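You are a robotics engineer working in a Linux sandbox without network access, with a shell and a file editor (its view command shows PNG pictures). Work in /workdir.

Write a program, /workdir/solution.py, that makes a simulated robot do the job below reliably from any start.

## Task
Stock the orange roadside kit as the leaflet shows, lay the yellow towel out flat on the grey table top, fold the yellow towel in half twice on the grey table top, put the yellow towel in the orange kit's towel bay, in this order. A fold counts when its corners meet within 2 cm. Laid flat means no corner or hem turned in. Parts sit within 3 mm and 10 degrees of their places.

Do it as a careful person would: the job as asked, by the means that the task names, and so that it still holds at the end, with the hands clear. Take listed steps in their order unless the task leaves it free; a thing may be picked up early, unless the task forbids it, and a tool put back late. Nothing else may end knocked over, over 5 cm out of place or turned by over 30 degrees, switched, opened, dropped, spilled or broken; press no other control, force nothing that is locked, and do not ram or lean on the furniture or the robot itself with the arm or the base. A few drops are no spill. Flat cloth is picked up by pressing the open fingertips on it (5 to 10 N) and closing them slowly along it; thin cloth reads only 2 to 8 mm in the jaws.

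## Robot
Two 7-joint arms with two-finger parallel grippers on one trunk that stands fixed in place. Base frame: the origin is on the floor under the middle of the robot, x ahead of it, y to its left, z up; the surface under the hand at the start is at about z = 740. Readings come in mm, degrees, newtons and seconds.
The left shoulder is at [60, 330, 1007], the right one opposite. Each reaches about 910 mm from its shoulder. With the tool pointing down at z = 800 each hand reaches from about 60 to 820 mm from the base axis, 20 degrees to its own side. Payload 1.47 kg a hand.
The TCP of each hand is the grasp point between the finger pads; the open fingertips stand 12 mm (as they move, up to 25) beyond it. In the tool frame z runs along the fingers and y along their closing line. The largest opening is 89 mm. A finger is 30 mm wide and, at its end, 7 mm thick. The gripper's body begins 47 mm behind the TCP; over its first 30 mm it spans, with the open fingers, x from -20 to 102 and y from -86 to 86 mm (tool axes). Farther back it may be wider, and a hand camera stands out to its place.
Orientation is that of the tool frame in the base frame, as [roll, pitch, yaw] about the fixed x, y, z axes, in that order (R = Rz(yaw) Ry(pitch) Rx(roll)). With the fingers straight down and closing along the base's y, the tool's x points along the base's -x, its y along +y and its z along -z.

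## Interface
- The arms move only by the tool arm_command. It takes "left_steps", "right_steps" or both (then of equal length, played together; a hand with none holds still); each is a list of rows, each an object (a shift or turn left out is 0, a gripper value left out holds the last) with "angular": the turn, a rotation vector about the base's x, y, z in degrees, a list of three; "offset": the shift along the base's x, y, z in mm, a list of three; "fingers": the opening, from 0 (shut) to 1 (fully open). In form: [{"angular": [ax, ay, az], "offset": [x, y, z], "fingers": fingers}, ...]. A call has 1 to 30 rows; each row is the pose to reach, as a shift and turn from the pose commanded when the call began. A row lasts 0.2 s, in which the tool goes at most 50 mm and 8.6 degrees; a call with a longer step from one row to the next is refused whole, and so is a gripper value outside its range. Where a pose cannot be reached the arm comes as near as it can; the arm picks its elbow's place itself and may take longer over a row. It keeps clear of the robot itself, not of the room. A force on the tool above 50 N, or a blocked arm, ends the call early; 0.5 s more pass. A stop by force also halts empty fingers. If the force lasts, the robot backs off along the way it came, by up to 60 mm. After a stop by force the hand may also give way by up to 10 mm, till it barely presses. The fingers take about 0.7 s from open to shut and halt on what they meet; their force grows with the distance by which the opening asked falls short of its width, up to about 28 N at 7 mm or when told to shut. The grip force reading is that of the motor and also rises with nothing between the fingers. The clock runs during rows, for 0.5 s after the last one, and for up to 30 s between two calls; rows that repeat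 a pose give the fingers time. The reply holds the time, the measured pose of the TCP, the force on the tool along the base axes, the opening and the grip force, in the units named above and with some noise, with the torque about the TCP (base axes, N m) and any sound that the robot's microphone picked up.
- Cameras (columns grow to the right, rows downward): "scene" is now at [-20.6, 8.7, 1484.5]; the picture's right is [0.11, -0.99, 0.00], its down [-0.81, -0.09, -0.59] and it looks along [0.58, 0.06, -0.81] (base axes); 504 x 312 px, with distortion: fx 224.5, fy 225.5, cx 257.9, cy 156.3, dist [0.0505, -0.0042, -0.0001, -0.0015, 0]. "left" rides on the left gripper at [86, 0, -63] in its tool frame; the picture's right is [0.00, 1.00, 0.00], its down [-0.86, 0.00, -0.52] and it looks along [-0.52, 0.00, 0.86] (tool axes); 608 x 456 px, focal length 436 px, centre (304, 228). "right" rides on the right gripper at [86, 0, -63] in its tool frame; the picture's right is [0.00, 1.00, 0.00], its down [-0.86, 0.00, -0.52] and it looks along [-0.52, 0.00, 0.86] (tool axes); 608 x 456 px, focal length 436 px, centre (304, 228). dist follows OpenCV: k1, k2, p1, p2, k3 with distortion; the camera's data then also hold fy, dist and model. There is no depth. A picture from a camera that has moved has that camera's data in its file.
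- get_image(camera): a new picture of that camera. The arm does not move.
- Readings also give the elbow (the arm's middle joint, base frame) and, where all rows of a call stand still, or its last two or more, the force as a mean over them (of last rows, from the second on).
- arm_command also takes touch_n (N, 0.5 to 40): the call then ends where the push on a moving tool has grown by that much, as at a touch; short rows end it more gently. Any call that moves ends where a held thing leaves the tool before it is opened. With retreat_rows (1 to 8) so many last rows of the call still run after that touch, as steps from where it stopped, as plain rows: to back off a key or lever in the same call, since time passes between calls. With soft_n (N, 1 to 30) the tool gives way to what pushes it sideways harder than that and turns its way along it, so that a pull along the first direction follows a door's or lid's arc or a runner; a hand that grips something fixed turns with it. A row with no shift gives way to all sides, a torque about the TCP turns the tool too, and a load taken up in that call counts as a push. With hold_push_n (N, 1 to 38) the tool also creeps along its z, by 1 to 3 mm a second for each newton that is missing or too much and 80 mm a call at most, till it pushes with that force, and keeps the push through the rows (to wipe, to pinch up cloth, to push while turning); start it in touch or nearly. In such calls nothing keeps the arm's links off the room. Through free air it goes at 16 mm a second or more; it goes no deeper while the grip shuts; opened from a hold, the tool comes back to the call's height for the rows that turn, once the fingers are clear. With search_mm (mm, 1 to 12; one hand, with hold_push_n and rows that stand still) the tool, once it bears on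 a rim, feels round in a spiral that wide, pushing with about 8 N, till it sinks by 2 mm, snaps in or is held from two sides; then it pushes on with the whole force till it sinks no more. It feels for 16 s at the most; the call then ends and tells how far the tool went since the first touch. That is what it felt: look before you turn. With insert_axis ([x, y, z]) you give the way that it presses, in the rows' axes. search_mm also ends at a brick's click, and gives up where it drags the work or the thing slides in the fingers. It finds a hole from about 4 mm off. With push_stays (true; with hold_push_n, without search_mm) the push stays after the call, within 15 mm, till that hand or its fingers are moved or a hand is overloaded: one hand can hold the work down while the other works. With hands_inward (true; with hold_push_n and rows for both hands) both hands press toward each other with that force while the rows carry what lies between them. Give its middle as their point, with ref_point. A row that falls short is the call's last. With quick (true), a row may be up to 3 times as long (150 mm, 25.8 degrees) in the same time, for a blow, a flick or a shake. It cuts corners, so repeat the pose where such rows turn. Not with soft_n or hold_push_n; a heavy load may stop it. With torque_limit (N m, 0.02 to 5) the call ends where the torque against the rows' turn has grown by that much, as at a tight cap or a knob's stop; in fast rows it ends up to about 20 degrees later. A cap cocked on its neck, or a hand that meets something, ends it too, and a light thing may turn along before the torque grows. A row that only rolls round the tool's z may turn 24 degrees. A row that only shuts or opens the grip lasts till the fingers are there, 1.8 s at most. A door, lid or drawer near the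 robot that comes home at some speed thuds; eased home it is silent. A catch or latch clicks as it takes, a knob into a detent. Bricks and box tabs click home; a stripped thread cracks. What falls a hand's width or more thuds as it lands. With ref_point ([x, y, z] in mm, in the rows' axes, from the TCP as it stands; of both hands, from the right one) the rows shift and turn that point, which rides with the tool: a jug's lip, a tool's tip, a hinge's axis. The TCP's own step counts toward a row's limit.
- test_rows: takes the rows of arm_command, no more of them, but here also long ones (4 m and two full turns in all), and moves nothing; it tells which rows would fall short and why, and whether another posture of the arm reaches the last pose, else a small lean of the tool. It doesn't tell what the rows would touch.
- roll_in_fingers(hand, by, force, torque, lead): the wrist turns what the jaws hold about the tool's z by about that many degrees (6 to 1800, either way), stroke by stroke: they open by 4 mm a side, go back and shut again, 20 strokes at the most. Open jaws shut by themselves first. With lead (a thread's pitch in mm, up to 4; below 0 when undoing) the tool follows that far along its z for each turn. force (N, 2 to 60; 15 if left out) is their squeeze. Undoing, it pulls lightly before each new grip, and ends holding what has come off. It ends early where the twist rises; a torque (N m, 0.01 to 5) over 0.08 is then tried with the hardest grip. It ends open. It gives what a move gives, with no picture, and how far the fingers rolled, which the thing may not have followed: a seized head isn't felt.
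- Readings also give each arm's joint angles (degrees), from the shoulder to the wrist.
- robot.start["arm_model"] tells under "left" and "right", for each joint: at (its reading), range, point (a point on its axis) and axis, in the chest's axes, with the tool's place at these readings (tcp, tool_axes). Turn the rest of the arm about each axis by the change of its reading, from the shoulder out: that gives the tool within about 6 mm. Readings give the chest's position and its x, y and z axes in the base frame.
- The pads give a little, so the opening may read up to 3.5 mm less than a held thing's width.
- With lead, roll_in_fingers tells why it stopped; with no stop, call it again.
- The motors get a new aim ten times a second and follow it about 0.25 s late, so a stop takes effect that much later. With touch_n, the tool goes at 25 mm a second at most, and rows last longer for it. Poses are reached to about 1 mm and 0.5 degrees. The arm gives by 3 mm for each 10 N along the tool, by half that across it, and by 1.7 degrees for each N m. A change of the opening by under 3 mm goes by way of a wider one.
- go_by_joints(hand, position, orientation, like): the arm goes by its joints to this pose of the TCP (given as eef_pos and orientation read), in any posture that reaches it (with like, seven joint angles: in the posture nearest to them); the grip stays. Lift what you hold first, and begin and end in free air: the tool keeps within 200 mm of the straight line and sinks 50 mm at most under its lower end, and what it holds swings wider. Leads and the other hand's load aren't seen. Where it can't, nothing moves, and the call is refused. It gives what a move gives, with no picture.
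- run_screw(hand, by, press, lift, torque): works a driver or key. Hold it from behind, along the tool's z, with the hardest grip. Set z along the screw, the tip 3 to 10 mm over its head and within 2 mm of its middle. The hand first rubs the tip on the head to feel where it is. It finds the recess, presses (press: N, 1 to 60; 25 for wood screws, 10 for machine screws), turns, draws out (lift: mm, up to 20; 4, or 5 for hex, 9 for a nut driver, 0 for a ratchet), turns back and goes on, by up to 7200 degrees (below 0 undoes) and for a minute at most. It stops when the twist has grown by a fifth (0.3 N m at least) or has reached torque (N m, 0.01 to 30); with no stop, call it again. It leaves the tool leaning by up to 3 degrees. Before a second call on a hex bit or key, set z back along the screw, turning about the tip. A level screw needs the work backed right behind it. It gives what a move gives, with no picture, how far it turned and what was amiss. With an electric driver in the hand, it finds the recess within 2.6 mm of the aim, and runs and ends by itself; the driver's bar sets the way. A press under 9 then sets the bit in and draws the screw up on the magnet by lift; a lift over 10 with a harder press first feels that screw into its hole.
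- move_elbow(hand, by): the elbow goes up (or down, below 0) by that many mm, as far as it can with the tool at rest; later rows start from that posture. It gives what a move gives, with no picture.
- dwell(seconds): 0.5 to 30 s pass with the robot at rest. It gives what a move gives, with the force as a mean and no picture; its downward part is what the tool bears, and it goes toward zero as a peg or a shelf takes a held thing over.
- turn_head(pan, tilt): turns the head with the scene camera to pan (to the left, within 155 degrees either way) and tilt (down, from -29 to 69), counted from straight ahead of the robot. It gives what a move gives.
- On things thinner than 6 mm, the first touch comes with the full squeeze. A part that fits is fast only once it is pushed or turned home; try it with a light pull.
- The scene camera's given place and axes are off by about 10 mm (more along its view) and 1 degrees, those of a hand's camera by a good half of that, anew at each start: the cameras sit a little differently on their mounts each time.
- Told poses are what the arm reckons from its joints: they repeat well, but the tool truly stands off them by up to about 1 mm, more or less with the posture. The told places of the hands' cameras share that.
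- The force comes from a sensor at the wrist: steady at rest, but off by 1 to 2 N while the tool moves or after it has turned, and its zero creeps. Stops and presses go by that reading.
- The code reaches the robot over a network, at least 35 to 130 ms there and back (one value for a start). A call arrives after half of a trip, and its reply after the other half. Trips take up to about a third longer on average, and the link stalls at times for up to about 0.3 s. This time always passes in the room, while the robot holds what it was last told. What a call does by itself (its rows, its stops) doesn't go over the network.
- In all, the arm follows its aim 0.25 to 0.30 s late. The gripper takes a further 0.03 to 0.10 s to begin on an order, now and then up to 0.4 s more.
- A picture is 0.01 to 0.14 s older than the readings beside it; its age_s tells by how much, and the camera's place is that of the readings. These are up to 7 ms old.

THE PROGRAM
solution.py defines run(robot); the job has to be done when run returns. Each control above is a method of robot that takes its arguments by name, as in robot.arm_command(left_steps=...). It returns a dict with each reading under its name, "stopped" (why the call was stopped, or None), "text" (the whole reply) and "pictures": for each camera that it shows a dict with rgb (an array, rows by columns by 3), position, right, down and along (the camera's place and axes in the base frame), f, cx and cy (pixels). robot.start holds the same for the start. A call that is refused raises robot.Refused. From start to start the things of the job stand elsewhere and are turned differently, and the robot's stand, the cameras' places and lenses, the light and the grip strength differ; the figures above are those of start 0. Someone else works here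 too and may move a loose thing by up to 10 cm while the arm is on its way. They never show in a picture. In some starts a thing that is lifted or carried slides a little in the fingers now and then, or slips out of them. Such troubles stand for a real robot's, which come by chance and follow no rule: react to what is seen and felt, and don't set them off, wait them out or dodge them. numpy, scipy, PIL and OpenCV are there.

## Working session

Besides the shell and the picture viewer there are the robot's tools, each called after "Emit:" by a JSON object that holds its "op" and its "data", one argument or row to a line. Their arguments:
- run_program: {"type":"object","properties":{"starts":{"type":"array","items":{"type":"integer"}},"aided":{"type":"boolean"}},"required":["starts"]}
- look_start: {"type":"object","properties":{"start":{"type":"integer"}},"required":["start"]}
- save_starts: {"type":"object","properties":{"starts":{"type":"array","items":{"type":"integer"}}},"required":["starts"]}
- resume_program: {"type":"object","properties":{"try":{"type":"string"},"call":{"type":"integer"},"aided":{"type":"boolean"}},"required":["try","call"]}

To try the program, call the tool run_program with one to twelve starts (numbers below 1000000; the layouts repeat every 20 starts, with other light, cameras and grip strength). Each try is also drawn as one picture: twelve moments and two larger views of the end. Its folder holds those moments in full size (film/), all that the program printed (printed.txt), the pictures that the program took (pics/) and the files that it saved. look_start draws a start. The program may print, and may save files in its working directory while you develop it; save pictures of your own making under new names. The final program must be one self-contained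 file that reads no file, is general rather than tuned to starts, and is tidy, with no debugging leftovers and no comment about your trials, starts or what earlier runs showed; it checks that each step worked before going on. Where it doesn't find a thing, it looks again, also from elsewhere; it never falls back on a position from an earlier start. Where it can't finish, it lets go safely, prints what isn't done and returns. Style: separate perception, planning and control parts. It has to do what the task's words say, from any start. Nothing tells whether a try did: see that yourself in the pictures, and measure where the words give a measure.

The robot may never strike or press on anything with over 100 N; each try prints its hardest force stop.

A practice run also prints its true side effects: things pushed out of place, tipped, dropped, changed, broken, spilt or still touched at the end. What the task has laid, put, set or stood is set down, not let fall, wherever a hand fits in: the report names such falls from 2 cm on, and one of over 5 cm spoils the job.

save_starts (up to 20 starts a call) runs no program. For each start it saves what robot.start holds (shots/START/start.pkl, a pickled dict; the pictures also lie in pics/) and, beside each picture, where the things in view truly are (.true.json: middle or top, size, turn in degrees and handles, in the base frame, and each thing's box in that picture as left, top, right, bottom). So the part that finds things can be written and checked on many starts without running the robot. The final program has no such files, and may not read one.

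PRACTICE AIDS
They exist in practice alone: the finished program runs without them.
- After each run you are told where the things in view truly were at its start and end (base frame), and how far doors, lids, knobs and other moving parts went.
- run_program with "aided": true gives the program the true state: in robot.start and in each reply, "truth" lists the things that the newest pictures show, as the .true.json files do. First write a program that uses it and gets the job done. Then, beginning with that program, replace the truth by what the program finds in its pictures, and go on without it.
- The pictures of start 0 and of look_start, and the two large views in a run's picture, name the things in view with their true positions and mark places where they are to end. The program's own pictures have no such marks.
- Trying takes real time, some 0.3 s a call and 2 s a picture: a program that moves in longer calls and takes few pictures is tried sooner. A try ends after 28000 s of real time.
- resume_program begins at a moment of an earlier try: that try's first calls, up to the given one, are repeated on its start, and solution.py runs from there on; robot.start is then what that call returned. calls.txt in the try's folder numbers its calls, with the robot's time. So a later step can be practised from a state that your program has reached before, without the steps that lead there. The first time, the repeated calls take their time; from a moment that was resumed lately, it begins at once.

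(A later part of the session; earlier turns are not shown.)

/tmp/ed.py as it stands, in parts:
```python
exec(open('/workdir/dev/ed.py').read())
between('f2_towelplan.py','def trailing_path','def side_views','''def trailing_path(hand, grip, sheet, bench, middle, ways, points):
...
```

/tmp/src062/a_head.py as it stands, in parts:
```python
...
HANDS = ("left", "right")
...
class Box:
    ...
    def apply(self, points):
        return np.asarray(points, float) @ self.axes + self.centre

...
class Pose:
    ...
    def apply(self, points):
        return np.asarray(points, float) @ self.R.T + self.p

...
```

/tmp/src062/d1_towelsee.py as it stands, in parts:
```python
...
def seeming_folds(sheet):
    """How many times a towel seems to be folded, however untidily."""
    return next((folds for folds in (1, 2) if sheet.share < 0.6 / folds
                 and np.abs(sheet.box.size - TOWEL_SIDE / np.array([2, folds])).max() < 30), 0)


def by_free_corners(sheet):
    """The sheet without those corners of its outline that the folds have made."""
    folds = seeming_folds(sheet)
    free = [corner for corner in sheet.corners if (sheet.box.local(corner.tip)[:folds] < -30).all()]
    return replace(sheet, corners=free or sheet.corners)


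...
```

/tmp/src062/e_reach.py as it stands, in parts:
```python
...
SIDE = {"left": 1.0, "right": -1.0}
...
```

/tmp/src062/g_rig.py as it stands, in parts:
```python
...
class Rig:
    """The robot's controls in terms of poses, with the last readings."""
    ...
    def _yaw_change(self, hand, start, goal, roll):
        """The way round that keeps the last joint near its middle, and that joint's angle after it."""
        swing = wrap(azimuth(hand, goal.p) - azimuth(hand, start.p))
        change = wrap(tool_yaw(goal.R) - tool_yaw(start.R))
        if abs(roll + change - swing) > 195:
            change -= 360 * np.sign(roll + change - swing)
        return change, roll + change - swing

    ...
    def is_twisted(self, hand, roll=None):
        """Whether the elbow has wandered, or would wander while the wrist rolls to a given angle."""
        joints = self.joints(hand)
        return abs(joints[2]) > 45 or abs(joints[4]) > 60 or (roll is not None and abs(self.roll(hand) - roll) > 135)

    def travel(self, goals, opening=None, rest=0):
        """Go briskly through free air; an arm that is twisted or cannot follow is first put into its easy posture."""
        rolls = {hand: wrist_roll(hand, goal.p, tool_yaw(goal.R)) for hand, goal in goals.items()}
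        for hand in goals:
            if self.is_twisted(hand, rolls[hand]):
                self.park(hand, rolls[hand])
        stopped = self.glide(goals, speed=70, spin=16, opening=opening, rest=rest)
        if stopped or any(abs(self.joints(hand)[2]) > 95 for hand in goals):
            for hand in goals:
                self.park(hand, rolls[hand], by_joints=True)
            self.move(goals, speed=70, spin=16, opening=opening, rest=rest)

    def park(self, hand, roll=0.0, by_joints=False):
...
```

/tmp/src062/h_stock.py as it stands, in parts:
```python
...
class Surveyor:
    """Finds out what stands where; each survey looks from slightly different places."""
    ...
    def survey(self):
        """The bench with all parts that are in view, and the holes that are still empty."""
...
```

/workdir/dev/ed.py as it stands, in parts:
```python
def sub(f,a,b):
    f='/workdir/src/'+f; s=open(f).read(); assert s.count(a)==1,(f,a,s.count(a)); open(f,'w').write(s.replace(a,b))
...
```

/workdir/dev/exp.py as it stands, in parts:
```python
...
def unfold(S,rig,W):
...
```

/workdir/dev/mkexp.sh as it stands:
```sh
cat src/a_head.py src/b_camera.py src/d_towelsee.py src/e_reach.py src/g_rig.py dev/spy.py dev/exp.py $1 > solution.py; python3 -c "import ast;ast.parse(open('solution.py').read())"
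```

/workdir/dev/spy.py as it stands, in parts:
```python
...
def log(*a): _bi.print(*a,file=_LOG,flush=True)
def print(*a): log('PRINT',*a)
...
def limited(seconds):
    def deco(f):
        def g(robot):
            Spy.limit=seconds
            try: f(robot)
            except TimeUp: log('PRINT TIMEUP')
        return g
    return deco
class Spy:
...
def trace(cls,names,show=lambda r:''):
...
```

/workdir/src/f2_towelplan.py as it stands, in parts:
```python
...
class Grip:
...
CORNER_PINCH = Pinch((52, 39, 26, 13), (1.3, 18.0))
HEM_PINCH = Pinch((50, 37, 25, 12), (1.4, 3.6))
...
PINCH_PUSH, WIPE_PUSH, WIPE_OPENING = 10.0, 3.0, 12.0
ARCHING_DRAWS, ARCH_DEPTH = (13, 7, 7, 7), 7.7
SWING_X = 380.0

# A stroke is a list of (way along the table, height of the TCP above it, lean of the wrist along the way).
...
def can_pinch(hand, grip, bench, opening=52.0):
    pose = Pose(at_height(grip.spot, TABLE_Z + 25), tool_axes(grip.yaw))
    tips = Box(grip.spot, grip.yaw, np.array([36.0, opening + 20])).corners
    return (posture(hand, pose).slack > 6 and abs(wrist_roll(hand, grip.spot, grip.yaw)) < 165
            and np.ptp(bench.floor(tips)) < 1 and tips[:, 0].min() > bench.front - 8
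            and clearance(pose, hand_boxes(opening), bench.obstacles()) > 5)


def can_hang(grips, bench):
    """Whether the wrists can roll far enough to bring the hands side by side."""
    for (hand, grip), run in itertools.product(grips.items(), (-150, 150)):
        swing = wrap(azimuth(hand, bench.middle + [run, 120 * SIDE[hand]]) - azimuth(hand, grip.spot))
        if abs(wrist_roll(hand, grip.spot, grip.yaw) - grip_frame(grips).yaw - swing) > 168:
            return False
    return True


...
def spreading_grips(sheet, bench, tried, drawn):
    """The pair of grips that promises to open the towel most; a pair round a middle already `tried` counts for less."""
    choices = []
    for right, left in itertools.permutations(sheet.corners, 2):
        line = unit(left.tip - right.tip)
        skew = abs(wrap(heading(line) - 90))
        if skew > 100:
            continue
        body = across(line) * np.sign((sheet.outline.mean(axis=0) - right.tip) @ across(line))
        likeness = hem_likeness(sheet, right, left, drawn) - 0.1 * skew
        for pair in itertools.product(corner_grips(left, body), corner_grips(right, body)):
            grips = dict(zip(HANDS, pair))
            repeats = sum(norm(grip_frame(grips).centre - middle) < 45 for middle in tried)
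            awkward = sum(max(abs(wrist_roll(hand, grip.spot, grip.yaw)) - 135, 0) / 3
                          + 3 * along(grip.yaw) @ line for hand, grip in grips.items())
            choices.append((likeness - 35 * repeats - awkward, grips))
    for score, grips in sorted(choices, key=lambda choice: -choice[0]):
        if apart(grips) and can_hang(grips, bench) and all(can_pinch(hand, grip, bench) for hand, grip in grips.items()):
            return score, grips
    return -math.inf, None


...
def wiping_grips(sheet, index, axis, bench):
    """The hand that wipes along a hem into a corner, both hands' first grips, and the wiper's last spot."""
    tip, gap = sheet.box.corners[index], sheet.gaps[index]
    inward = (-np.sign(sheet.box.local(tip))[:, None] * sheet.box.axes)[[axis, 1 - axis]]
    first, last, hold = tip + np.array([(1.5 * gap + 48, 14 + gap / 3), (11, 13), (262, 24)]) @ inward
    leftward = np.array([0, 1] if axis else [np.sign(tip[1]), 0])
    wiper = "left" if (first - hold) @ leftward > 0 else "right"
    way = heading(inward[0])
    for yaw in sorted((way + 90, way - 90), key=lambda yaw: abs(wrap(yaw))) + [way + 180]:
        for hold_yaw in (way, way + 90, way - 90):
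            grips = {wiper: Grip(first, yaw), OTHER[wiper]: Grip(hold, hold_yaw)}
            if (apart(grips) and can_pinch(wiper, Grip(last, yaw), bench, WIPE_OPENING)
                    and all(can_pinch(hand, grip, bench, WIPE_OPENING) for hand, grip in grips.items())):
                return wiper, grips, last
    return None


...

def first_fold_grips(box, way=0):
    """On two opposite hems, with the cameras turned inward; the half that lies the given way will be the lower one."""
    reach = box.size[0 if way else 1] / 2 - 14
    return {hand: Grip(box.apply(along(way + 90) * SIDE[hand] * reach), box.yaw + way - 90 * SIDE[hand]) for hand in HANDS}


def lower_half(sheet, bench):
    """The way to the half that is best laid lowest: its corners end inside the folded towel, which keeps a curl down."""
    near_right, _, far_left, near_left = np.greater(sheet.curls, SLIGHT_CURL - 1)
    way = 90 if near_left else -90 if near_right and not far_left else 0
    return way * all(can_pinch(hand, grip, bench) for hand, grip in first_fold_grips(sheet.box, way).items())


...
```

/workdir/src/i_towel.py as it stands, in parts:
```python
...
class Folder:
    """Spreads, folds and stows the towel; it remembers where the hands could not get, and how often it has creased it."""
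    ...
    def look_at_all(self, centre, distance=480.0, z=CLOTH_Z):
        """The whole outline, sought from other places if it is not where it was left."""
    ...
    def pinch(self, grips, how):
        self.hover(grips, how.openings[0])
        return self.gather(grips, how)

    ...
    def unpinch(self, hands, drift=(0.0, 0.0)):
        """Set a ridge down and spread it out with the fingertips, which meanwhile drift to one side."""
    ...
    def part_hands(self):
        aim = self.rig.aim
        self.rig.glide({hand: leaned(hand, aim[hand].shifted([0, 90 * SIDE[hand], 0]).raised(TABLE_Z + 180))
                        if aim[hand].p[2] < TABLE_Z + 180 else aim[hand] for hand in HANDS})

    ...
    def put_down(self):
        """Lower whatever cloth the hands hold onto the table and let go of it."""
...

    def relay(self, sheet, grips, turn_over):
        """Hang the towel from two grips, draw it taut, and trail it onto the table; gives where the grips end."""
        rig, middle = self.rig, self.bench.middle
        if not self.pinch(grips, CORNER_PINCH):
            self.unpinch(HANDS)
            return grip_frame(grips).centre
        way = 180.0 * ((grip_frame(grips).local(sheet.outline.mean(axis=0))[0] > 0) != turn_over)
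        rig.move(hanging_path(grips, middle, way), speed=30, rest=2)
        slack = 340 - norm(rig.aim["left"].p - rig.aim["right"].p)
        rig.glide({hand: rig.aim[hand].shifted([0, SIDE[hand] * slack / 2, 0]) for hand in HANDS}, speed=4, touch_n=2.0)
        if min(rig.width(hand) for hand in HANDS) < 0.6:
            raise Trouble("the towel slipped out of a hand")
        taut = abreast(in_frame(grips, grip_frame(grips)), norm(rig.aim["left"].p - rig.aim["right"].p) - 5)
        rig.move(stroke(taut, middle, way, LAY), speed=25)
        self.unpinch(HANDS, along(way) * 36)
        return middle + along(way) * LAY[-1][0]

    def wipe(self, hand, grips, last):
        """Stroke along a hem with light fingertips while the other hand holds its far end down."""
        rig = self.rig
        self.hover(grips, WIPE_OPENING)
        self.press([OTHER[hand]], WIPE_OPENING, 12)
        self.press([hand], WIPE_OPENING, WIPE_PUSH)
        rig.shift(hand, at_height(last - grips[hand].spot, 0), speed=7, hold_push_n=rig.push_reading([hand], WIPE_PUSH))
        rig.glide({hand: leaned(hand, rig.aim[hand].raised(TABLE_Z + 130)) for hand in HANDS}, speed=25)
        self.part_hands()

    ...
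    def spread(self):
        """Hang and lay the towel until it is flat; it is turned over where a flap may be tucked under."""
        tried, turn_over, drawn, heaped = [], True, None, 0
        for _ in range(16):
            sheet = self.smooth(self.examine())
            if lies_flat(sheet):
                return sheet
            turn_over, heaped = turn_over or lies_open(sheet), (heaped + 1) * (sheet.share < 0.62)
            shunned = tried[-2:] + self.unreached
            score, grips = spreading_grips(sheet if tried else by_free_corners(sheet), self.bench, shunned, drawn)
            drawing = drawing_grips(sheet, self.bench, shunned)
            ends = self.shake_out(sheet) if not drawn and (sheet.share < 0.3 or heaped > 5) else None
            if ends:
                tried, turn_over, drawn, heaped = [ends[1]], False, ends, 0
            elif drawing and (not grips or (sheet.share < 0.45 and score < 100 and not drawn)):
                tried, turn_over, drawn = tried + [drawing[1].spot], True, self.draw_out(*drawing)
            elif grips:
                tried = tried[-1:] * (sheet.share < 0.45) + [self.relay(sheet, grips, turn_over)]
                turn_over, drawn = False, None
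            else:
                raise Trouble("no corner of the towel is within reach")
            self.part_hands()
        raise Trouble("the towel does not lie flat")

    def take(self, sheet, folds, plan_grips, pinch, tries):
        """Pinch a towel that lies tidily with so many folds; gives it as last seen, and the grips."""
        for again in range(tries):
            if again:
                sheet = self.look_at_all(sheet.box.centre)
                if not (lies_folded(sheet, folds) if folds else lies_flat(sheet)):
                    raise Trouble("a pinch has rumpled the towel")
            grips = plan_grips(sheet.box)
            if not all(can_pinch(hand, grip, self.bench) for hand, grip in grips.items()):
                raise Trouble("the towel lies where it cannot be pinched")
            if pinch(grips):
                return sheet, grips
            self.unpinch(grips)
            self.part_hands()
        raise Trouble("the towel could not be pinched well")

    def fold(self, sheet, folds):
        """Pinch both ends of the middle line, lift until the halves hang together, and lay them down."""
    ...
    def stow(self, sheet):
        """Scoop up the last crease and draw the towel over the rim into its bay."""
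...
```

```bash
cd /workdir; for r in runs/062_start*; do echo $r; grep "PRINT\|STOP\|REFUSED\|reach" $r/log.txt | sed 's/ F\[[^]]*\]//g; s/ M\[[^]]*\]//g' | cut -c1-420; done
```

```text
runs/062_start1
PRINT WAY 0
PRINT WAY 90
  # 17 arm 43.4 74 l p[417.3,11.0,881.0] w49.7 o[-179.9,0.1,0.0] j[6,9,36,122,-7,50,47] r p[685.3,-100.3,880.7] w50.0 o[180.0,-0.1,180.0] j[54,66,-72,62,61,86,175]  {'left hand out of reach, approached as far as the arm can': 'row 3 (row 3: the arm would meet the other arm; short by 9.0 mm and 0.0 degrees)', 'right hand out of reach, approached as far as the arm can': 'row 3 (row 3: the arm would meet the other arm; 
PRINT a move ended early: left hand out of reach, approached as far as the arm can
PRINT WAY -90
runs/062_start15
PRINT WAY 0
  # 10 arm 17.6 45 l p[401.4,99.0,813.4] w4.1 o[-179.7,-0.1,-89.8] j[0,5,34,140,-5,35,-51] r p[402.1,-167.9,813.7] w2.0 o[179.7,-0.1,90.0] j[-7,-1,32,147,1,33,-65] STOP stopped in row 4 (right hand): the held thing left the tool; the commanded pose is now the measured one 
PRINT a move ended early: stopped in row 4 (right hand): the held thing left the tool; the commanded pose is now the measured one
PRINT WAY 90
  # 26 arm 62.3 153 l p[479.1,100.9,789.9] w22.0 o[145.0,0.0,-90.0] j[15,40,8,89,7,82,-69] r p[466.9,-168.4,773.3] w22.4 o[-145.4,-0.1,89.9] j[11,75,16,44,175,-94,111]  {'right hand out of reach, approached as far as the arm can': 'row 1 (row 1: joint 5, 6 at its end (1 is at the shoulder); short by 20.0 mm and 0.0 degrees)'}
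  # 27 arm 63.4 155 l p[477.9,145.6,855.0] w22.0 o[145.0,-0.1,-90.0] j[11,32,8,92,7,88,-72] r p[466.1,-197.9,822.7] w22.4 o[-145.5,-0.2,89.8] j[6,66,16,53,175,-94,109]  {'right hand out of reach, approached as far as the arm can': 'row 2 (row 2: joint 5, 6 at its end (1 is at the shoulder); short by 29.0 mm and 0.0 degrees)'}
PRINT WAY -90
  # 28 arm 64.3 157 r p[466.1,-197.9,825.7] w22.4 o[-145.4,-0.2,89.9] j[7,65,16,53,175,-94,109]  {'right hand out of reach, approached as far as the arm can': 'row 1 (row 1: joint 5, 6 at its end (1 is at the shoulder); short by 51.0 mm and 0.0 degrees)'}
  # 35 arm 87.2 201 l p[510.8,92.6,908.8] w49.6 o[-179.9,-14.0,116.2] j[32,62,-3,34,175,-95,-33] r p[293.5,-274.3,938.5] w50.0 o[-180.0,0.0,-13.8] j[-3,-49,14,159,11,69,15]  {'left hand out of reach, approached as far as the arm can': 'row 4 (row 4: joint 5, 6 at its end (1 is at the shoulder); short by 6.0 mm and 4.0 degrees)'}
  # 44 arm 109.5 257 l p[527.7,-30.2,847.8] w3.6 o[179.8,0.0,-179.4] j[12,34,31,95,-20,56,-128] r p[262.1,-34.8,852.8] w3.2 o[-179.6,-0.2,-0.2] j[2,-18,53,148,21,43,39] STOP stopped in row 6 (left hand): the held thing left the tool; the commanded pose is now the measured one 
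PRINT a move ended early: stopped in row 6 (left hand): the held thing left the tool; the commanded pose is now the measured one
runs/062_start5
PRINT WAY 0
  # 7 arm 19.1 49 l p[385.9,270.4,898.7] w2.8 o[-179.5,0.1,-89.9] j[-10,-23,20,150,10,51,-87] r p[385.4,6.2,899.0] w4.1 o[179.3,-0.6,90.2] j[22,4,23,124,-2,50,-42] STOP stopped in row 7 (left hand): the held thing left the tool; the commanded pose is now the measured one 
PRINT a move ended early: stopped in row 7 (left hand): the held thing left the tool; the commanded pose is now the measured one
PRINT WAY 90
PRINT WAY -90
  # 30 arm 79.7 190 l p[535.4,137.9,850.4] w49.6 o[179.9,0.0,-180.0] j[-97,-38,110,113,42,59,173] r p[268.6,115.2,858.2] w50.0 o[-179.9,0.2,0.2] j[16,18,50,120,-18,49,78]  {'right hand out of reach, approached as far as the arm can': 'row 5 (row 5: the arm would meet the other arm; short by 26.0 mm and 0.0 degrees)'}
PRINT a move ended early: right hand out of reach, approached as far as the arm can
```

```bash
cd /workdir && f(){ sed 's/ F\[[^]]*\]//g; s/ M\[[^]]*\]//g; s/\.[0-9]//g' | cut -c1-190; }; sed -n 11,38p runs/062_start15/log.txt | f; echo; sed -n 1,40p runs/062_start1/log.txt | f; echo; sed -n 12,34p runs/062_start5/log.txt | f
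```

```text
  # 10 arm 17 45 l p[401,99,813] w4 o[-179,-0,-89] j[0,5,34,140,-5,35,-51] r p[402,-167,813] w2 o[179,-0,90] j[-7,-1,32,147,1,33,-65] STOP stopped in row 4 (right hand): the held thing left 
PRINT a move ended early: stopped in row 4 (right hand): the held thing left the tool; the commanded pose is now the measured one
  # 11 arm 19 48 l p[400,188,918] w4 o[-179,-0,-90] j[-4,-17,25,141,9,54,-75] r p[400,-257,918] w2 o[179,-0,90] j[-9,-21,20,145,9,55,-85]  
  # 12 arm 21 52 l p[380,520,1040] w4 o[-179,-0,30] j[-42,-21,10,125,3,75,-3]  
  # 13 arm 23 56 r p[380,-521,1040] w2 o[-179,-0,-31] j[-45,-21,12,125,4,75,-4]  
PRINT WAY 90
  # 14 arm 26 60 l p[402,341,905] w88 o[-179,-60,-90] j[12,6,-46,134,50,88,-149] r p[402,-410,906] w88 o[179,-59,89] j[-6,14,-35,124,45,96,-153]  
  # 15 arm 28 63 l p[380,520,1040] w88 o[-179,-0,-60] j[-3,-23,-22,125,-8,75,-83]  
  # 16 go_ 31 68 l p[379,519,1040] w88 o[179,-0,87] j[-29,-21,0,125,0,74,57]  
  # 17 arm 34 74 l p[315,238,967] w50 o[179,-0,39] j[-2,-43,18,151,13,70,46] r p[476,-296,907] w50 o[180,-26,-59] j[27,17,-4,110,147,-53,-77]  
  # 18 arm 37 78 l p[264,14,910] w50 o[-179,-0,0] j[12,-19,42,141,15,54,44] r p[535,-205,909] w50 o[179,0,179] j[0,39,26,74,162,-70,27]  
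  # 19 arm 38 82 l p[268,-35,850] w50 o[-179,-0,0] j[8,1,51,136,-2,42,62] r p[535,-35,849] w50 o[-180,-0,179] j[23,64,30,40,152,-79,42]  
  # 20 arm 40 88 l p[268,-34,773] w50 o[-179,-0,0] j[15,16,43,138,-22,31,76] r p[535,-35,773] w50 o[179,0,179] j[21,67,29,48,150,-69,44]  
  # 21 arm 46 112 l p[268,-34,773] w4 o[-179,-0,0] j[15,16,43,138,-22,31,76] r p[535,-35,773] w3 o[179,0,179] j[21,67,29,48,150,-69,44]  
  # 22 arm 48 120 l p[246,-35,925] w4 o[-180,-0,0] j[9,-14,51,133,13,56,52] r p[513,-34,924] w3 o[179,0,179] j[22,56,33,45,152,-84,45]  
  # 23 arm 55 133 l p[194,98,803] w4 o[149,0,-90] j[25,-3,19,151,26,57,-64] r p[194,-168,802] w3 o[-150,-0,89] j[-22,39,64,134,161,-52,148]  
  # 24 arm 60 148 l p[466,98,772] w4 o[145,0,-90] j[15,40,9,93,8,78,-69] r p[466,-168,773] w3 o[-145,-0,89] j[11,75,16,44,175,-94,111]  
  # 25 arm 61 151 l p[466,98,772] w22 o[145,0,-90] j[15,40,9,93,8,78,-69] r p[466,-168,773] w22 o[-145,-0,89] j[11,75,16,44,175,-94,111]  
  # 26 arm 62 153 l p[479,100,789] w22 o[145,0,-90] j[15,40,8,89,7,82,-69] r p[466,-168,773] w22 o[-145,-0,89] j[11,75,16,44,175,-94,111]  {'right hand out of reach, approached as far as the
  # 27 arm 63 155 l p[477,145,855] w22 o[145,-0,-90] j[11,32,8,92,7,88,-72] r p[466,-197,822] w22 o[-145,-0,89] j[6,66,16,53,175,-94,109]  {'right hand out of reach, approached as far as the
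PRINT WAY -90
  # 28 arm 64 157 r p[466,-197,825] w22 o[-145,-0,89] j[7,65,16,53,175,-94,109]  {'right hand out of reach, approached as far as the arm can': 'row 1 (row 1: joint 5, 6 at its end (1 is at t
  # 29 arm 67 162 r p[380,-519,1039] w22 o[-179,0,41] j[-52,9,25,94,175,-77,112]  
  # 30 go_ 73 174 r p[379,-519,1040] w22 o[-180,-0,72] j[-27,-20,-2,125,0,75,-102]  
  # 31 arm 76 179 l p[402,340,905] w88 o[179,-59,-89] j[-24,4,-8,134,47,85,-147] r p[401,-410,905] w88 o[179,-60,90] j[-23,12,-17,125,43,93,-151]  
  # 32 arm 78 183 r p[379,-520,1040] w88 o[-180,0,72] j[-27,-21,-3,125,-1,75,-102]  
  # 33 go_ 81 189 r p[379,-520,1039] w88 o[-180,0,-61] j[-31,-20,0,125,0,75,30]  
  # 34 arm 84 195 l p[481,160,907] w49 o[180,-26,59] j[2,39,51,95,123,-78,-47] r p[317,-345,967] w50 o[179,0,-27] j[-13,-44,8,153,6,71,17]  

PRINT WAY 0
  # 1 arm 2 4 r p[380,-519,1039] w88 o[-179,-0,126] j[47,-46,-54,122,-36,89,-122]  
  # 2 go_ 5 9 r p[380,-519,1039] w88 o[-179,0,66] j[-28,-20,-1,125,0,75,-96]  
  # 3 arm 8 15 l p[552,359,906] w88 o[-179,-60,-90] j[-11,28,-17,103,56,92,-140] r p[551,-390,905] w88 o[179,-59,90] j[-25,29,-4,99,50,91,-138]  
  # 4 arm 10 18 l p[553,119,869] w50 o[-179,0,-89] j[36,19,-14,109,5,51,-70] r p[552,-148,870] w50 o[-179,0,89] j[18,16,1,112,0,51,-69]  
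  # 5 arm 13 23 l p[551,118,773] w50 o[-179,0,-89] j[34,29,-11,113,8,38,-72] r p[553,-148,775] w51 o[-180,0,89] j[18,26,2,115,-1,37,-68]  
  # 6 arm 15 27 l p[551,118,773] w3 o[-179,0,-89] j[34,29,-11,113,8,38,-72] r p[552,-147,773] w2 o[179,0,89] j[18,26,2,115,-1,37,-68]  
  # 7 arm 18 32 l p[380,118,925] w3 o[-179,0,-89] j[41,-13,-7,138,-2,55,-54] r p[379,-147,925] w2 o[179,0,89] j[22,-16,7,141,2,55,-62]  
  # 8 arm 24 42 l p[617,118,773] w3 o[156,-4,-90] j[23,58,-13,59,20,86,-82] r p[616,-148,773] w2 o[-156,-3,90] j[14,55,0,64,9,82,-79]  
  # 9 arm 25 44 l p[617,118,773] w22 o[156,-4,-90] j[23,58,-13,59,20,86,-82] r p[616,-147,773] w22 o[-156,-3,90] j[14,55,0,64,9,82,-79]  
  # 10 arm 27 48 l p[616,143,890] w22 o[-180,0,-92] j[37,28,-22,94,11,60,-81] r p[615,-172,889] w22 o[-179,-0,91] j[18,24,-2,97,1,58,-77]  
  # 11 arm 29 50 l p[617,232,920] w22 o[-180,0,-92] j[30,22,-24,97,10,62,-89] r p[616,-262,920] w22 o[-180,-0,91] j[11,19,-4,99,2,61,-86]  
PRINT WAY 90
  # 12 arm 30 52 l p[552,360,905] w88 o[-179,-59,-90] j[-7,29,-22,102,58,94,-141] r p[552,-389,906] w88 o[179,-59,90] j[-24,30,-6,99,51,92,-138]  
  # 13 arm 32 55 l p[380,519,1040] w88 o[-179,-0,-62] j[-6,-22,-20,125,-7,75,-86]  
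  # 14 go_ 35 60 l p[379,520,1040] w88 o[179,0,70] j[-30,-20,0,125,0,75,40]  
  # 15 arm 39 67 l p[399,249,967] w49 o[-179,0,31] j[-8,-24,19,139,8,64,37] r p[626,-274,908] w50 o[179,-26,-60] j[77,51,-79,108,33,51,50]  
  # 16 arm 42 71 l p[415,34,910] w49 o[-180,0,0] j[4,2,36,124,-2,53,41] r p[686,-184,911] w50 o[179,-0,180] j[52,62,-76,69,60,88,166]  
  # 17 arm 43 74 l p[417,11,881] w49 o[-179,0,0] j[6,9,36,122,-7,50,47] r p[685,-100,880] w50 o[180,-0,180] j[54,66,-72,62,61,86,175]  {'left hand out of reach, approached as far as the arm 
PRINT a move ended early: left hand out of reach, approached as far as the arm can
  # 18 arm 44 76 l p[416,101,919] w49 o[180,0,-0] j[0,-6,31,131,4,54,29] r p[685,-190,919] w50 o[179,-0,180] j[52,61,-76,69,59,88,165]  
  # 19 arm 47 81 l p[379,519,1039] w49 o[-179,0,30] j[-25,-20,-4,125,-1,75,1]  
  # 20 arm 49 85 r p[379,-520,1040] w50 o[179,0,136] j[68,50,-125,122,39,91,155]  
  # 21 go_ 53 91 r p[380,-519,1039] w50 o[-180,-0,-30] j[-30,-20,0,125,0,75,0]  
PRINT WAY -90
  # 22 arm 56 97 l p[551,360,904] w88 o[-179,-60,-90] j[3,32,-36,102,63,99,-143] r p[551,-391,905] w88 o[-180,-60,90] j[-5,33,-29,98,59,100,-143]  
  # 23 arm 58 99 l p[379,520,1039] w88 o[-179,-0,-62] j[6,-25,-31,125,-12,76,-81]  
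  # 24 go_ 60 103 l p[379,520,1039] w88 o[-180,0,-124] j[-29,-20,-1,125,0,75,-154]  
  # 25 arm 62 107 r p[378,-521,1040] w88 o[179,-0,66] j[1,-24,-27,125,-10,75,-87]  
  # 26 go_ 65 112 r p[379,-520,1039] w88 o[179,-0,-52] j[-28,-20,-1,125,0,75,22]  
  # 27 arm 68 117 l p[689,36,911] w49 o[179,0,-179] j[15,55,22,45,-18,81,-148] r p[419,-184,909] w50 o[179,-0,0] j[-3,-12,24,139,6,52,16]  
  # 28 arm 71 122 l p[684,-15,849] w49 o[-178,3,-179] j[18,57,21,52,-19,68,-143] r p[418,-14,850] w50 o[-179,-0,0] j[7,12,34,124,-10,45,48]  
  # 29 arm 72 130 l p[684,-14,773] w49 o[180,-0,-179] j[20,68,20,43,-20,70,-144] r p[418,-15,772] w50 o[-180,-0,0] j[11,23,29,126,-19,34,55]  
  # 30 arm 74 138 l p[684,-14,773] w3 o[180,-0,-179] j[20,68,20,43,-20,70,-144] r p[418,-14,773] w3 o[-180,-0,0] j[11,23,29,126,-19,34,55]  
  # 31 arm 77 158 l p[513,-14,925] w3 o[180,-0,-179] j[12,23,29,96,-12,63,-134] r p[247,-15,925] w3 o[-179,-0,0] j[16,-22,40,141,17,57,44]  
  # 32 arm 83 205 l p[471,118,792] w3 o[148,-0,-90] j[7,35,16,98,2,75,-67] r p[470,-148,791] w3 o[-149,0,89] j[19,32,0,102,9,75,-75]  
  # 33 arm 86 224 l p[616,118,773] w3 o[156,-3,-90] j[8,58,14,60,-1,83,-71] r p[620,-146,785] w3 o[-157,-3,90] j[14,54,0,63,8,83,-79]  
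  # 34 arm 87 235 l p[616,117,773] w22 o[156,-4,-90] j[8,58,14,60,-1,83,-72] r p[622,-146,788] w21 o[-157,-4,90] j[14,54,0,63,8,83,-79]  
  # 35 arm 90 245 l p[617,143,888] w22 o[-180,-0,-92] j[7,27,13,94,-7,59,-69] r p[617,-173,876] w21 o[-178,0,91] j[17,26,-2,96,1,58,-76]  
  # 36 arm 91 248 l p[616,232,919] w22 o[-179,-0,-92] j[0,20,12,98,-4,61,-79] r p[617,-262,920] w21 o[-178,0,92] j[10,20,-4,97,1,62,-86]  

  # 10 arm 24 60 r p[379,-520,1039] w4 o[-179,0,-30] j[-23,-20,-6,125,-1,75,1]  
PRINT WAY 90
  # 11 arm 28 65 l p[401,514,904] w88 o[-180,-59,-89] j[-26,26,-27,106,41,105,-157] r p[401,-236,905] w88 o[-179,-59,89] j[69,-37,-83,148,27,51,-118]  
  # 12 go_ 33 74 l p[379,520,1039] w88 o[-179,-0,65] j[-31,-20,0,125,0,75,34]  
  # 13 arm 35 78 r p[379,-519,1040] w88 o[-179,0,43] j[7,-24,-31,124,-13,77,-62]  
  # 14 go_ 38 82 r p[379,-519,1040] w88 o[179,0,117] j[-31,-20,0,125,0,75,-148]  
  # 15 arm 41 87 l p[264,188,910] w50 o[-179,0,0] j[9,-47,24,161,19,64,17] r p[535,-32,910] w50 o[179,-0,179] j[3,23,32,100,-14,60,-138]  
  # 16 arm 43 93 l p[269,138,850] w50 o[-179,0,0] j[10,-31,34,162,23,46,24] r p[535,138,850] w50 o[179,-0,179] j[26,49,29,67,-23,67,-124]  
  # 17 arm 46 102 l p[268,138,773] w50 o[-179,0,0] j[5,-12,42,166,20,24,28] r p[535,139,772] w50 o[179,-0,179] j[27,55,27,70,-25,59,-122]  
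  # 18 arm 47 108 l p[268,138,773] w3 o[-179,0,0] j[5,-12,42,166,20,24,28] r p[535,139,773] w3 o[179,-0,179] j[27,55,27,70,-25,59,-122]  
  # 19 arm 49 114 l p[246,138,925] w4 o[-180,-0,0] j[13,-45,29,157,22,66,25] r p[512,138,925] w3 o[179,-0,179] j[26,42,31,67,-21,74,-123]  
  # 20 arm 56 126 l p[194,271,803] w4 o[150,0,-90] j[24,-20,-11,167,3,62,-77] r p[193,5,803] w3 o[-150,0,90] j[26,10,29,136,24,54,-51]  
  # 21 arm 60 141 l p[467,270,772] w3 o[145,-0,-90] j[17,33,-12,105,9,77,-90] r p[467,5,772] w3 o[-145,0,90] j[20,50,16,77,6,82,-58]  
  # 22 arm 61 147 l p[467,271,773] w21 o[145,-0,-90] j[17,33,-12,105,9,77,-90] r p[467,5,772] w22 o[-145,0,90] j[20,50,16,77,6,82,-58]  
  # 23 arm 63 156 l p[466,296,889] w21 o[179,-0,-90] j[19,-5,-14,136,-1,48,-84] r p[466,-19,889] w22 o[179,-0,90] j[22,13,15,114,-4,52,-49]  
  # 24 arm 64 160 l p[467,386,919] w21 o[179,-0,-90] j[13,-8,-20,133,-3,54,-95] r p[466,-109,919] w22 o[179,-0,90] j[15,1,12,123,0,54,-61]  
PRINT WAY -90
  # 25 arm 66 164 l p[401,513,905] w88 o[-179,-60,-89] j[-14,30,-41,105,45,110,-161] r p[401,-236,905] w88 o[-179,-59,89] j[2,-3,-18,145,57,75,-141]  
  # 26 arm 68 167 r p[379,-520,1040] w88 o[179,-0,44] j[-23,-21,-6,125,-2,75,-72]  
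  # 27 go_ 71 173 r p[379,-519,1039] w88 o[-180,-0,-85] j[-31,-20,0,125,0,75,55]  
  # 28 arm 74 178 l p[480,332,907] w49 o[-179,-26,60] j[-72,-52,78,141,39,45,39] r p[317,-248,967] w50 o[179,-0,-38] j[-4,-43,18,151,13,71,43]  
  # 29 arm 77 185 l p[544,188,910] w49 o[-179,0,180] j[-94,-56,87,109,57,80,158] r p[268,-31,909] w50 o[180,0,0] j[11,-21,41,142,17,54,40]  
  # 30 arm 79 190 l p[535,137,850] w49 o[179,0,-180] j[-97,-38,110,113,42,59,173] r p[268,115,858] w50 o[-179,0,0] j[16,18,50,120,-18,49,78]  {'right hand out of reach, approached as far as 
```

```bash
cd /workdir && python - <<'E'
exec(open('/workdir/dev/ed.py').read())
sub('g_rig.py','''        for hand in goals:
            if self.is_twisted(hand, rolls[hand]):
''','''        for hand, goal in goals.items():
            _, roll = self._yaw_change(hand, self.aim[hand], goal, self.roll(hand))
            if self.is_twisted(hand, rolls[hand]) or abs(roll - rolls[hand]) > 220:
''')
E
python - <<'E'
import glob,re
for f in sorted(glob.glob('/workdir/runs/06[01]_start*/log.txt')):
    L=open(f).read().split('\n'); sh=tw=None; k=0
    for i,l in enumerate(L):
        if 'TOWEL' in l: tw=l.split('TOWEL')[1].split(']]')[0].replace(', ',',')
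        if 'SHEET' in l:
            if k==1: print('      ->',re.search(r'share (\S+)',l)[1]); k=0
            sh=l
        if 'PINCH (52' in l and "'left'" in l and "'right'" in l and sh:
            s=[float(x) for x in re.search(r'size\[(.*?)\]',sh)[1].split()]; share=float(re.search(r'share (\S+)',sh)[1])
            if abs(s[0]-147)<20 and abs(s[1]-294)<30 and share>.46:
                print(f.split('/')[-2][1:].replace('start',''),s,tw,re.sub(r"\.\d([,\]] ?[^'])",r'\1',l.split('{')[1]).replace("'left': ",'L').replace("'right': ",'R'),end=''); k=1
E
```

```text
60_15 [146.4, 295.8]  [[323,-187,742],[327,-184,741],[325,111,741],[335,101,758 L([362, 92], -92, 3.6), R([358, -166], -88, 2.4)}       -> 0.552
60_221 [145.8, 293.0]  [[521,138,741],[507,-158,741],[508,-155,743],[524,122,761 L([556, 114], -99, 3.2), R([542, -138], -90, 3.7)}       -> 0.501
60_225 [146.9, 296.9]  [[325,287,742],[324,-11,742],[326,-12,741],[328,286,741 L([362, 270], -91, 3.3), R([359, 10], -88, 3.3)}       -> 0.872
60_46 [147.1, 296.6]  [[430,-116,742],[425,180,744],[426,185,742],[433,-112,741 L([463, 168], -89, 3.1), R([464, -95], -84, 2.4)}       -> 0.862
60_50 [147.1, 296.1]  [[375,86,742],[374,-207,742],[376,-204,741],[377,88,741 L([410, 66], -93, 2.8), R([410, -192], -92, 2.4)}       -> 0.837
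61_247 [145.7, 293.3]  [[323,192,742],[319,-97,743],[320,-108,743],[321,187,741 L([355, 169], -95, 4.8), R([355, -92], -86, 3.3)}       -> 0.293
61_257 [146.0, 294.0]  [[499,235,743],[490,-49,742],[492,-58,741],[500,241,741 L([537, 221], -94, 6.5), R([527, -37], -89, 3.2)}       -> 0.477
61_257 [146.4, 290.1]  [[501,-68,741],[499,-60,746],[492,231,743],[488,228,741 L([524, 212], -93, 6.5), R([534, -43], -83, 3.2)}       -> 0.311
61_259 [144.7, 296.5]  [[463,195,743],[444,-88,751],[444,-104,741],[464,192,741 L([496, 171], -92, 4.3), R([481, -90], -93, 1.9)}       -> 0.538
```

```bash
cd /workdir && python - <<'E'
exec(open('/workdir/dev/ed.py').read())
f='i_towel.py'
sub(f,'def relay(self, sheet, grips, turn_over):','def relay(self, sheet, grips, turn_over, how=CORNER_PINCH):')
sub(f,'''        if not self.pinch(grips, CORNER_PINCH):
            self.unpinch(HANDS)''','''        if not self.pinch(grips, how):
            self.unpinch(HANDS)''')
sub(f,'''    def wipe(self, hand''','''    def unfold(self):
        """Open a towel that is folded once; a pinch that takes both plies is tried again elsewhere."""
        for depth in UNFOLDING_DEPTHS:
            sheet = self.look_at_all(self.bench.middle)
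            grips = upper_ply_grips(sheet.box, depth)
            if seeming_folds(sheet) != 1 or not can_pinch_all(grips, self.bench):
                return
            self.relay(sheet, grips, True, HEM_PINCH)
            self.part_hands()

    def wipe(self, hand''')
sub(f,'''        tried, turn_over, drawn, heaped = [], True, None, 0
''','''        tried, turn_over, drawn, heaped = [], True, None, 0
        self.unfold()
''')
sub(f,'spreading_grips(sheet if tried else by_free_corners(sheet), self.bench','spreading_grips(sheet, self.bench')
sub(f,'not all(can_pinch(hand, grip, self.bench) for hand, grip in grips.items()):','not can_pinch_all(grips, self.bench):')
f='f2_towelplan.py'
sub(f,'SWING_X = 380.0\n','UNFOLDING_DEPTHS = (40, 54, 34, 62)\nSWING_X = 380.0\n')
sub(f,'''def can_hang(''','''def can_pinch_all(grips, bench, opening=52.0):
    return all(can_pinch(hand, grip, bench, opening) for hand, grip in grips.items())


def can_hang(''')
sub(f,'can_hang(grips, bench) and all(can_pinch(hand, grip, bench) for hand, grip in grips.items()):','can_hang(grips, bench) and can_pinch_all(grips, bench):')
sub(f,'and all(can_pinch(hand, grip, bench, WIPE_OPENING) for hand, grip in grips.items())):','and can_pinch_all(grips, bench, WIPE_OPENING)):')
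sub(f,'return way * all(can_pinch(hand, grip, bench) for hand, grip in first_fold_grips(sheet.box, way).items())','return way if can_pinch_all(first_fold_grips(sheet.box, way), bench) else 0')
sub(f,'def first_fold_grips(box, way=0):','''def upper_ply_grips(box, depth):
    """On the side hems of a towel that is folded once, so far in from its open end."""
    return {hand: Grip(box.apply([depth - box.size[0] / 2, SIDE[hand] * (box.size[1] / 2 - 20)]), box.yaw - 90)
            for hand in HANDS}


def first_fold_grips(box, way):''')
lay=[l for l in open('dev/mix.py') if l.startswith('_LAY')][0]
open('dev/c3.py','w').write('''
_lh=lower_half
_T=[0,0]
def lower_half(sheet,bench):
    w=_lh(sheet,bench); f=w
    if _T[0]==1 and max(sheet.curls)<5.3: f=(90,-90,0)[_T[1]%3]
    log('WAY',w,f,np.round(sheet.curls,1)); return f
trace(Folder,'unfold')
def _cloth(robot):
    S=Spy(robot); _T[1]=int(S.start['pictures']['left']['rgb'].sum())
    rig=Rig(S); globals()['find_parts']=lambda *a:[]
    bench,_=Surveyor(rig).survey(); F=Folder(rig); F.bench=replace(bench,towel=None)
    for t in range(3):
        _T[0]=t
        try:
            flat=F.spread(); sheet=F.fold(flat,1)
            if t or max(flat.curls)>6.3 or S.last['time_s']>430:
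                F.stow(F.fold(sheet,2)); return
        except (Trouble,S.Refused) as e:
            print(e); F.put_down()
            for h in HANDS: rig.park(h)
Spy.real=1900
run=limited(900)(_cloth)
''')
E
sh dev/mk.sh dev/ct.py dev/c3.py
```

```text
(no output)
```

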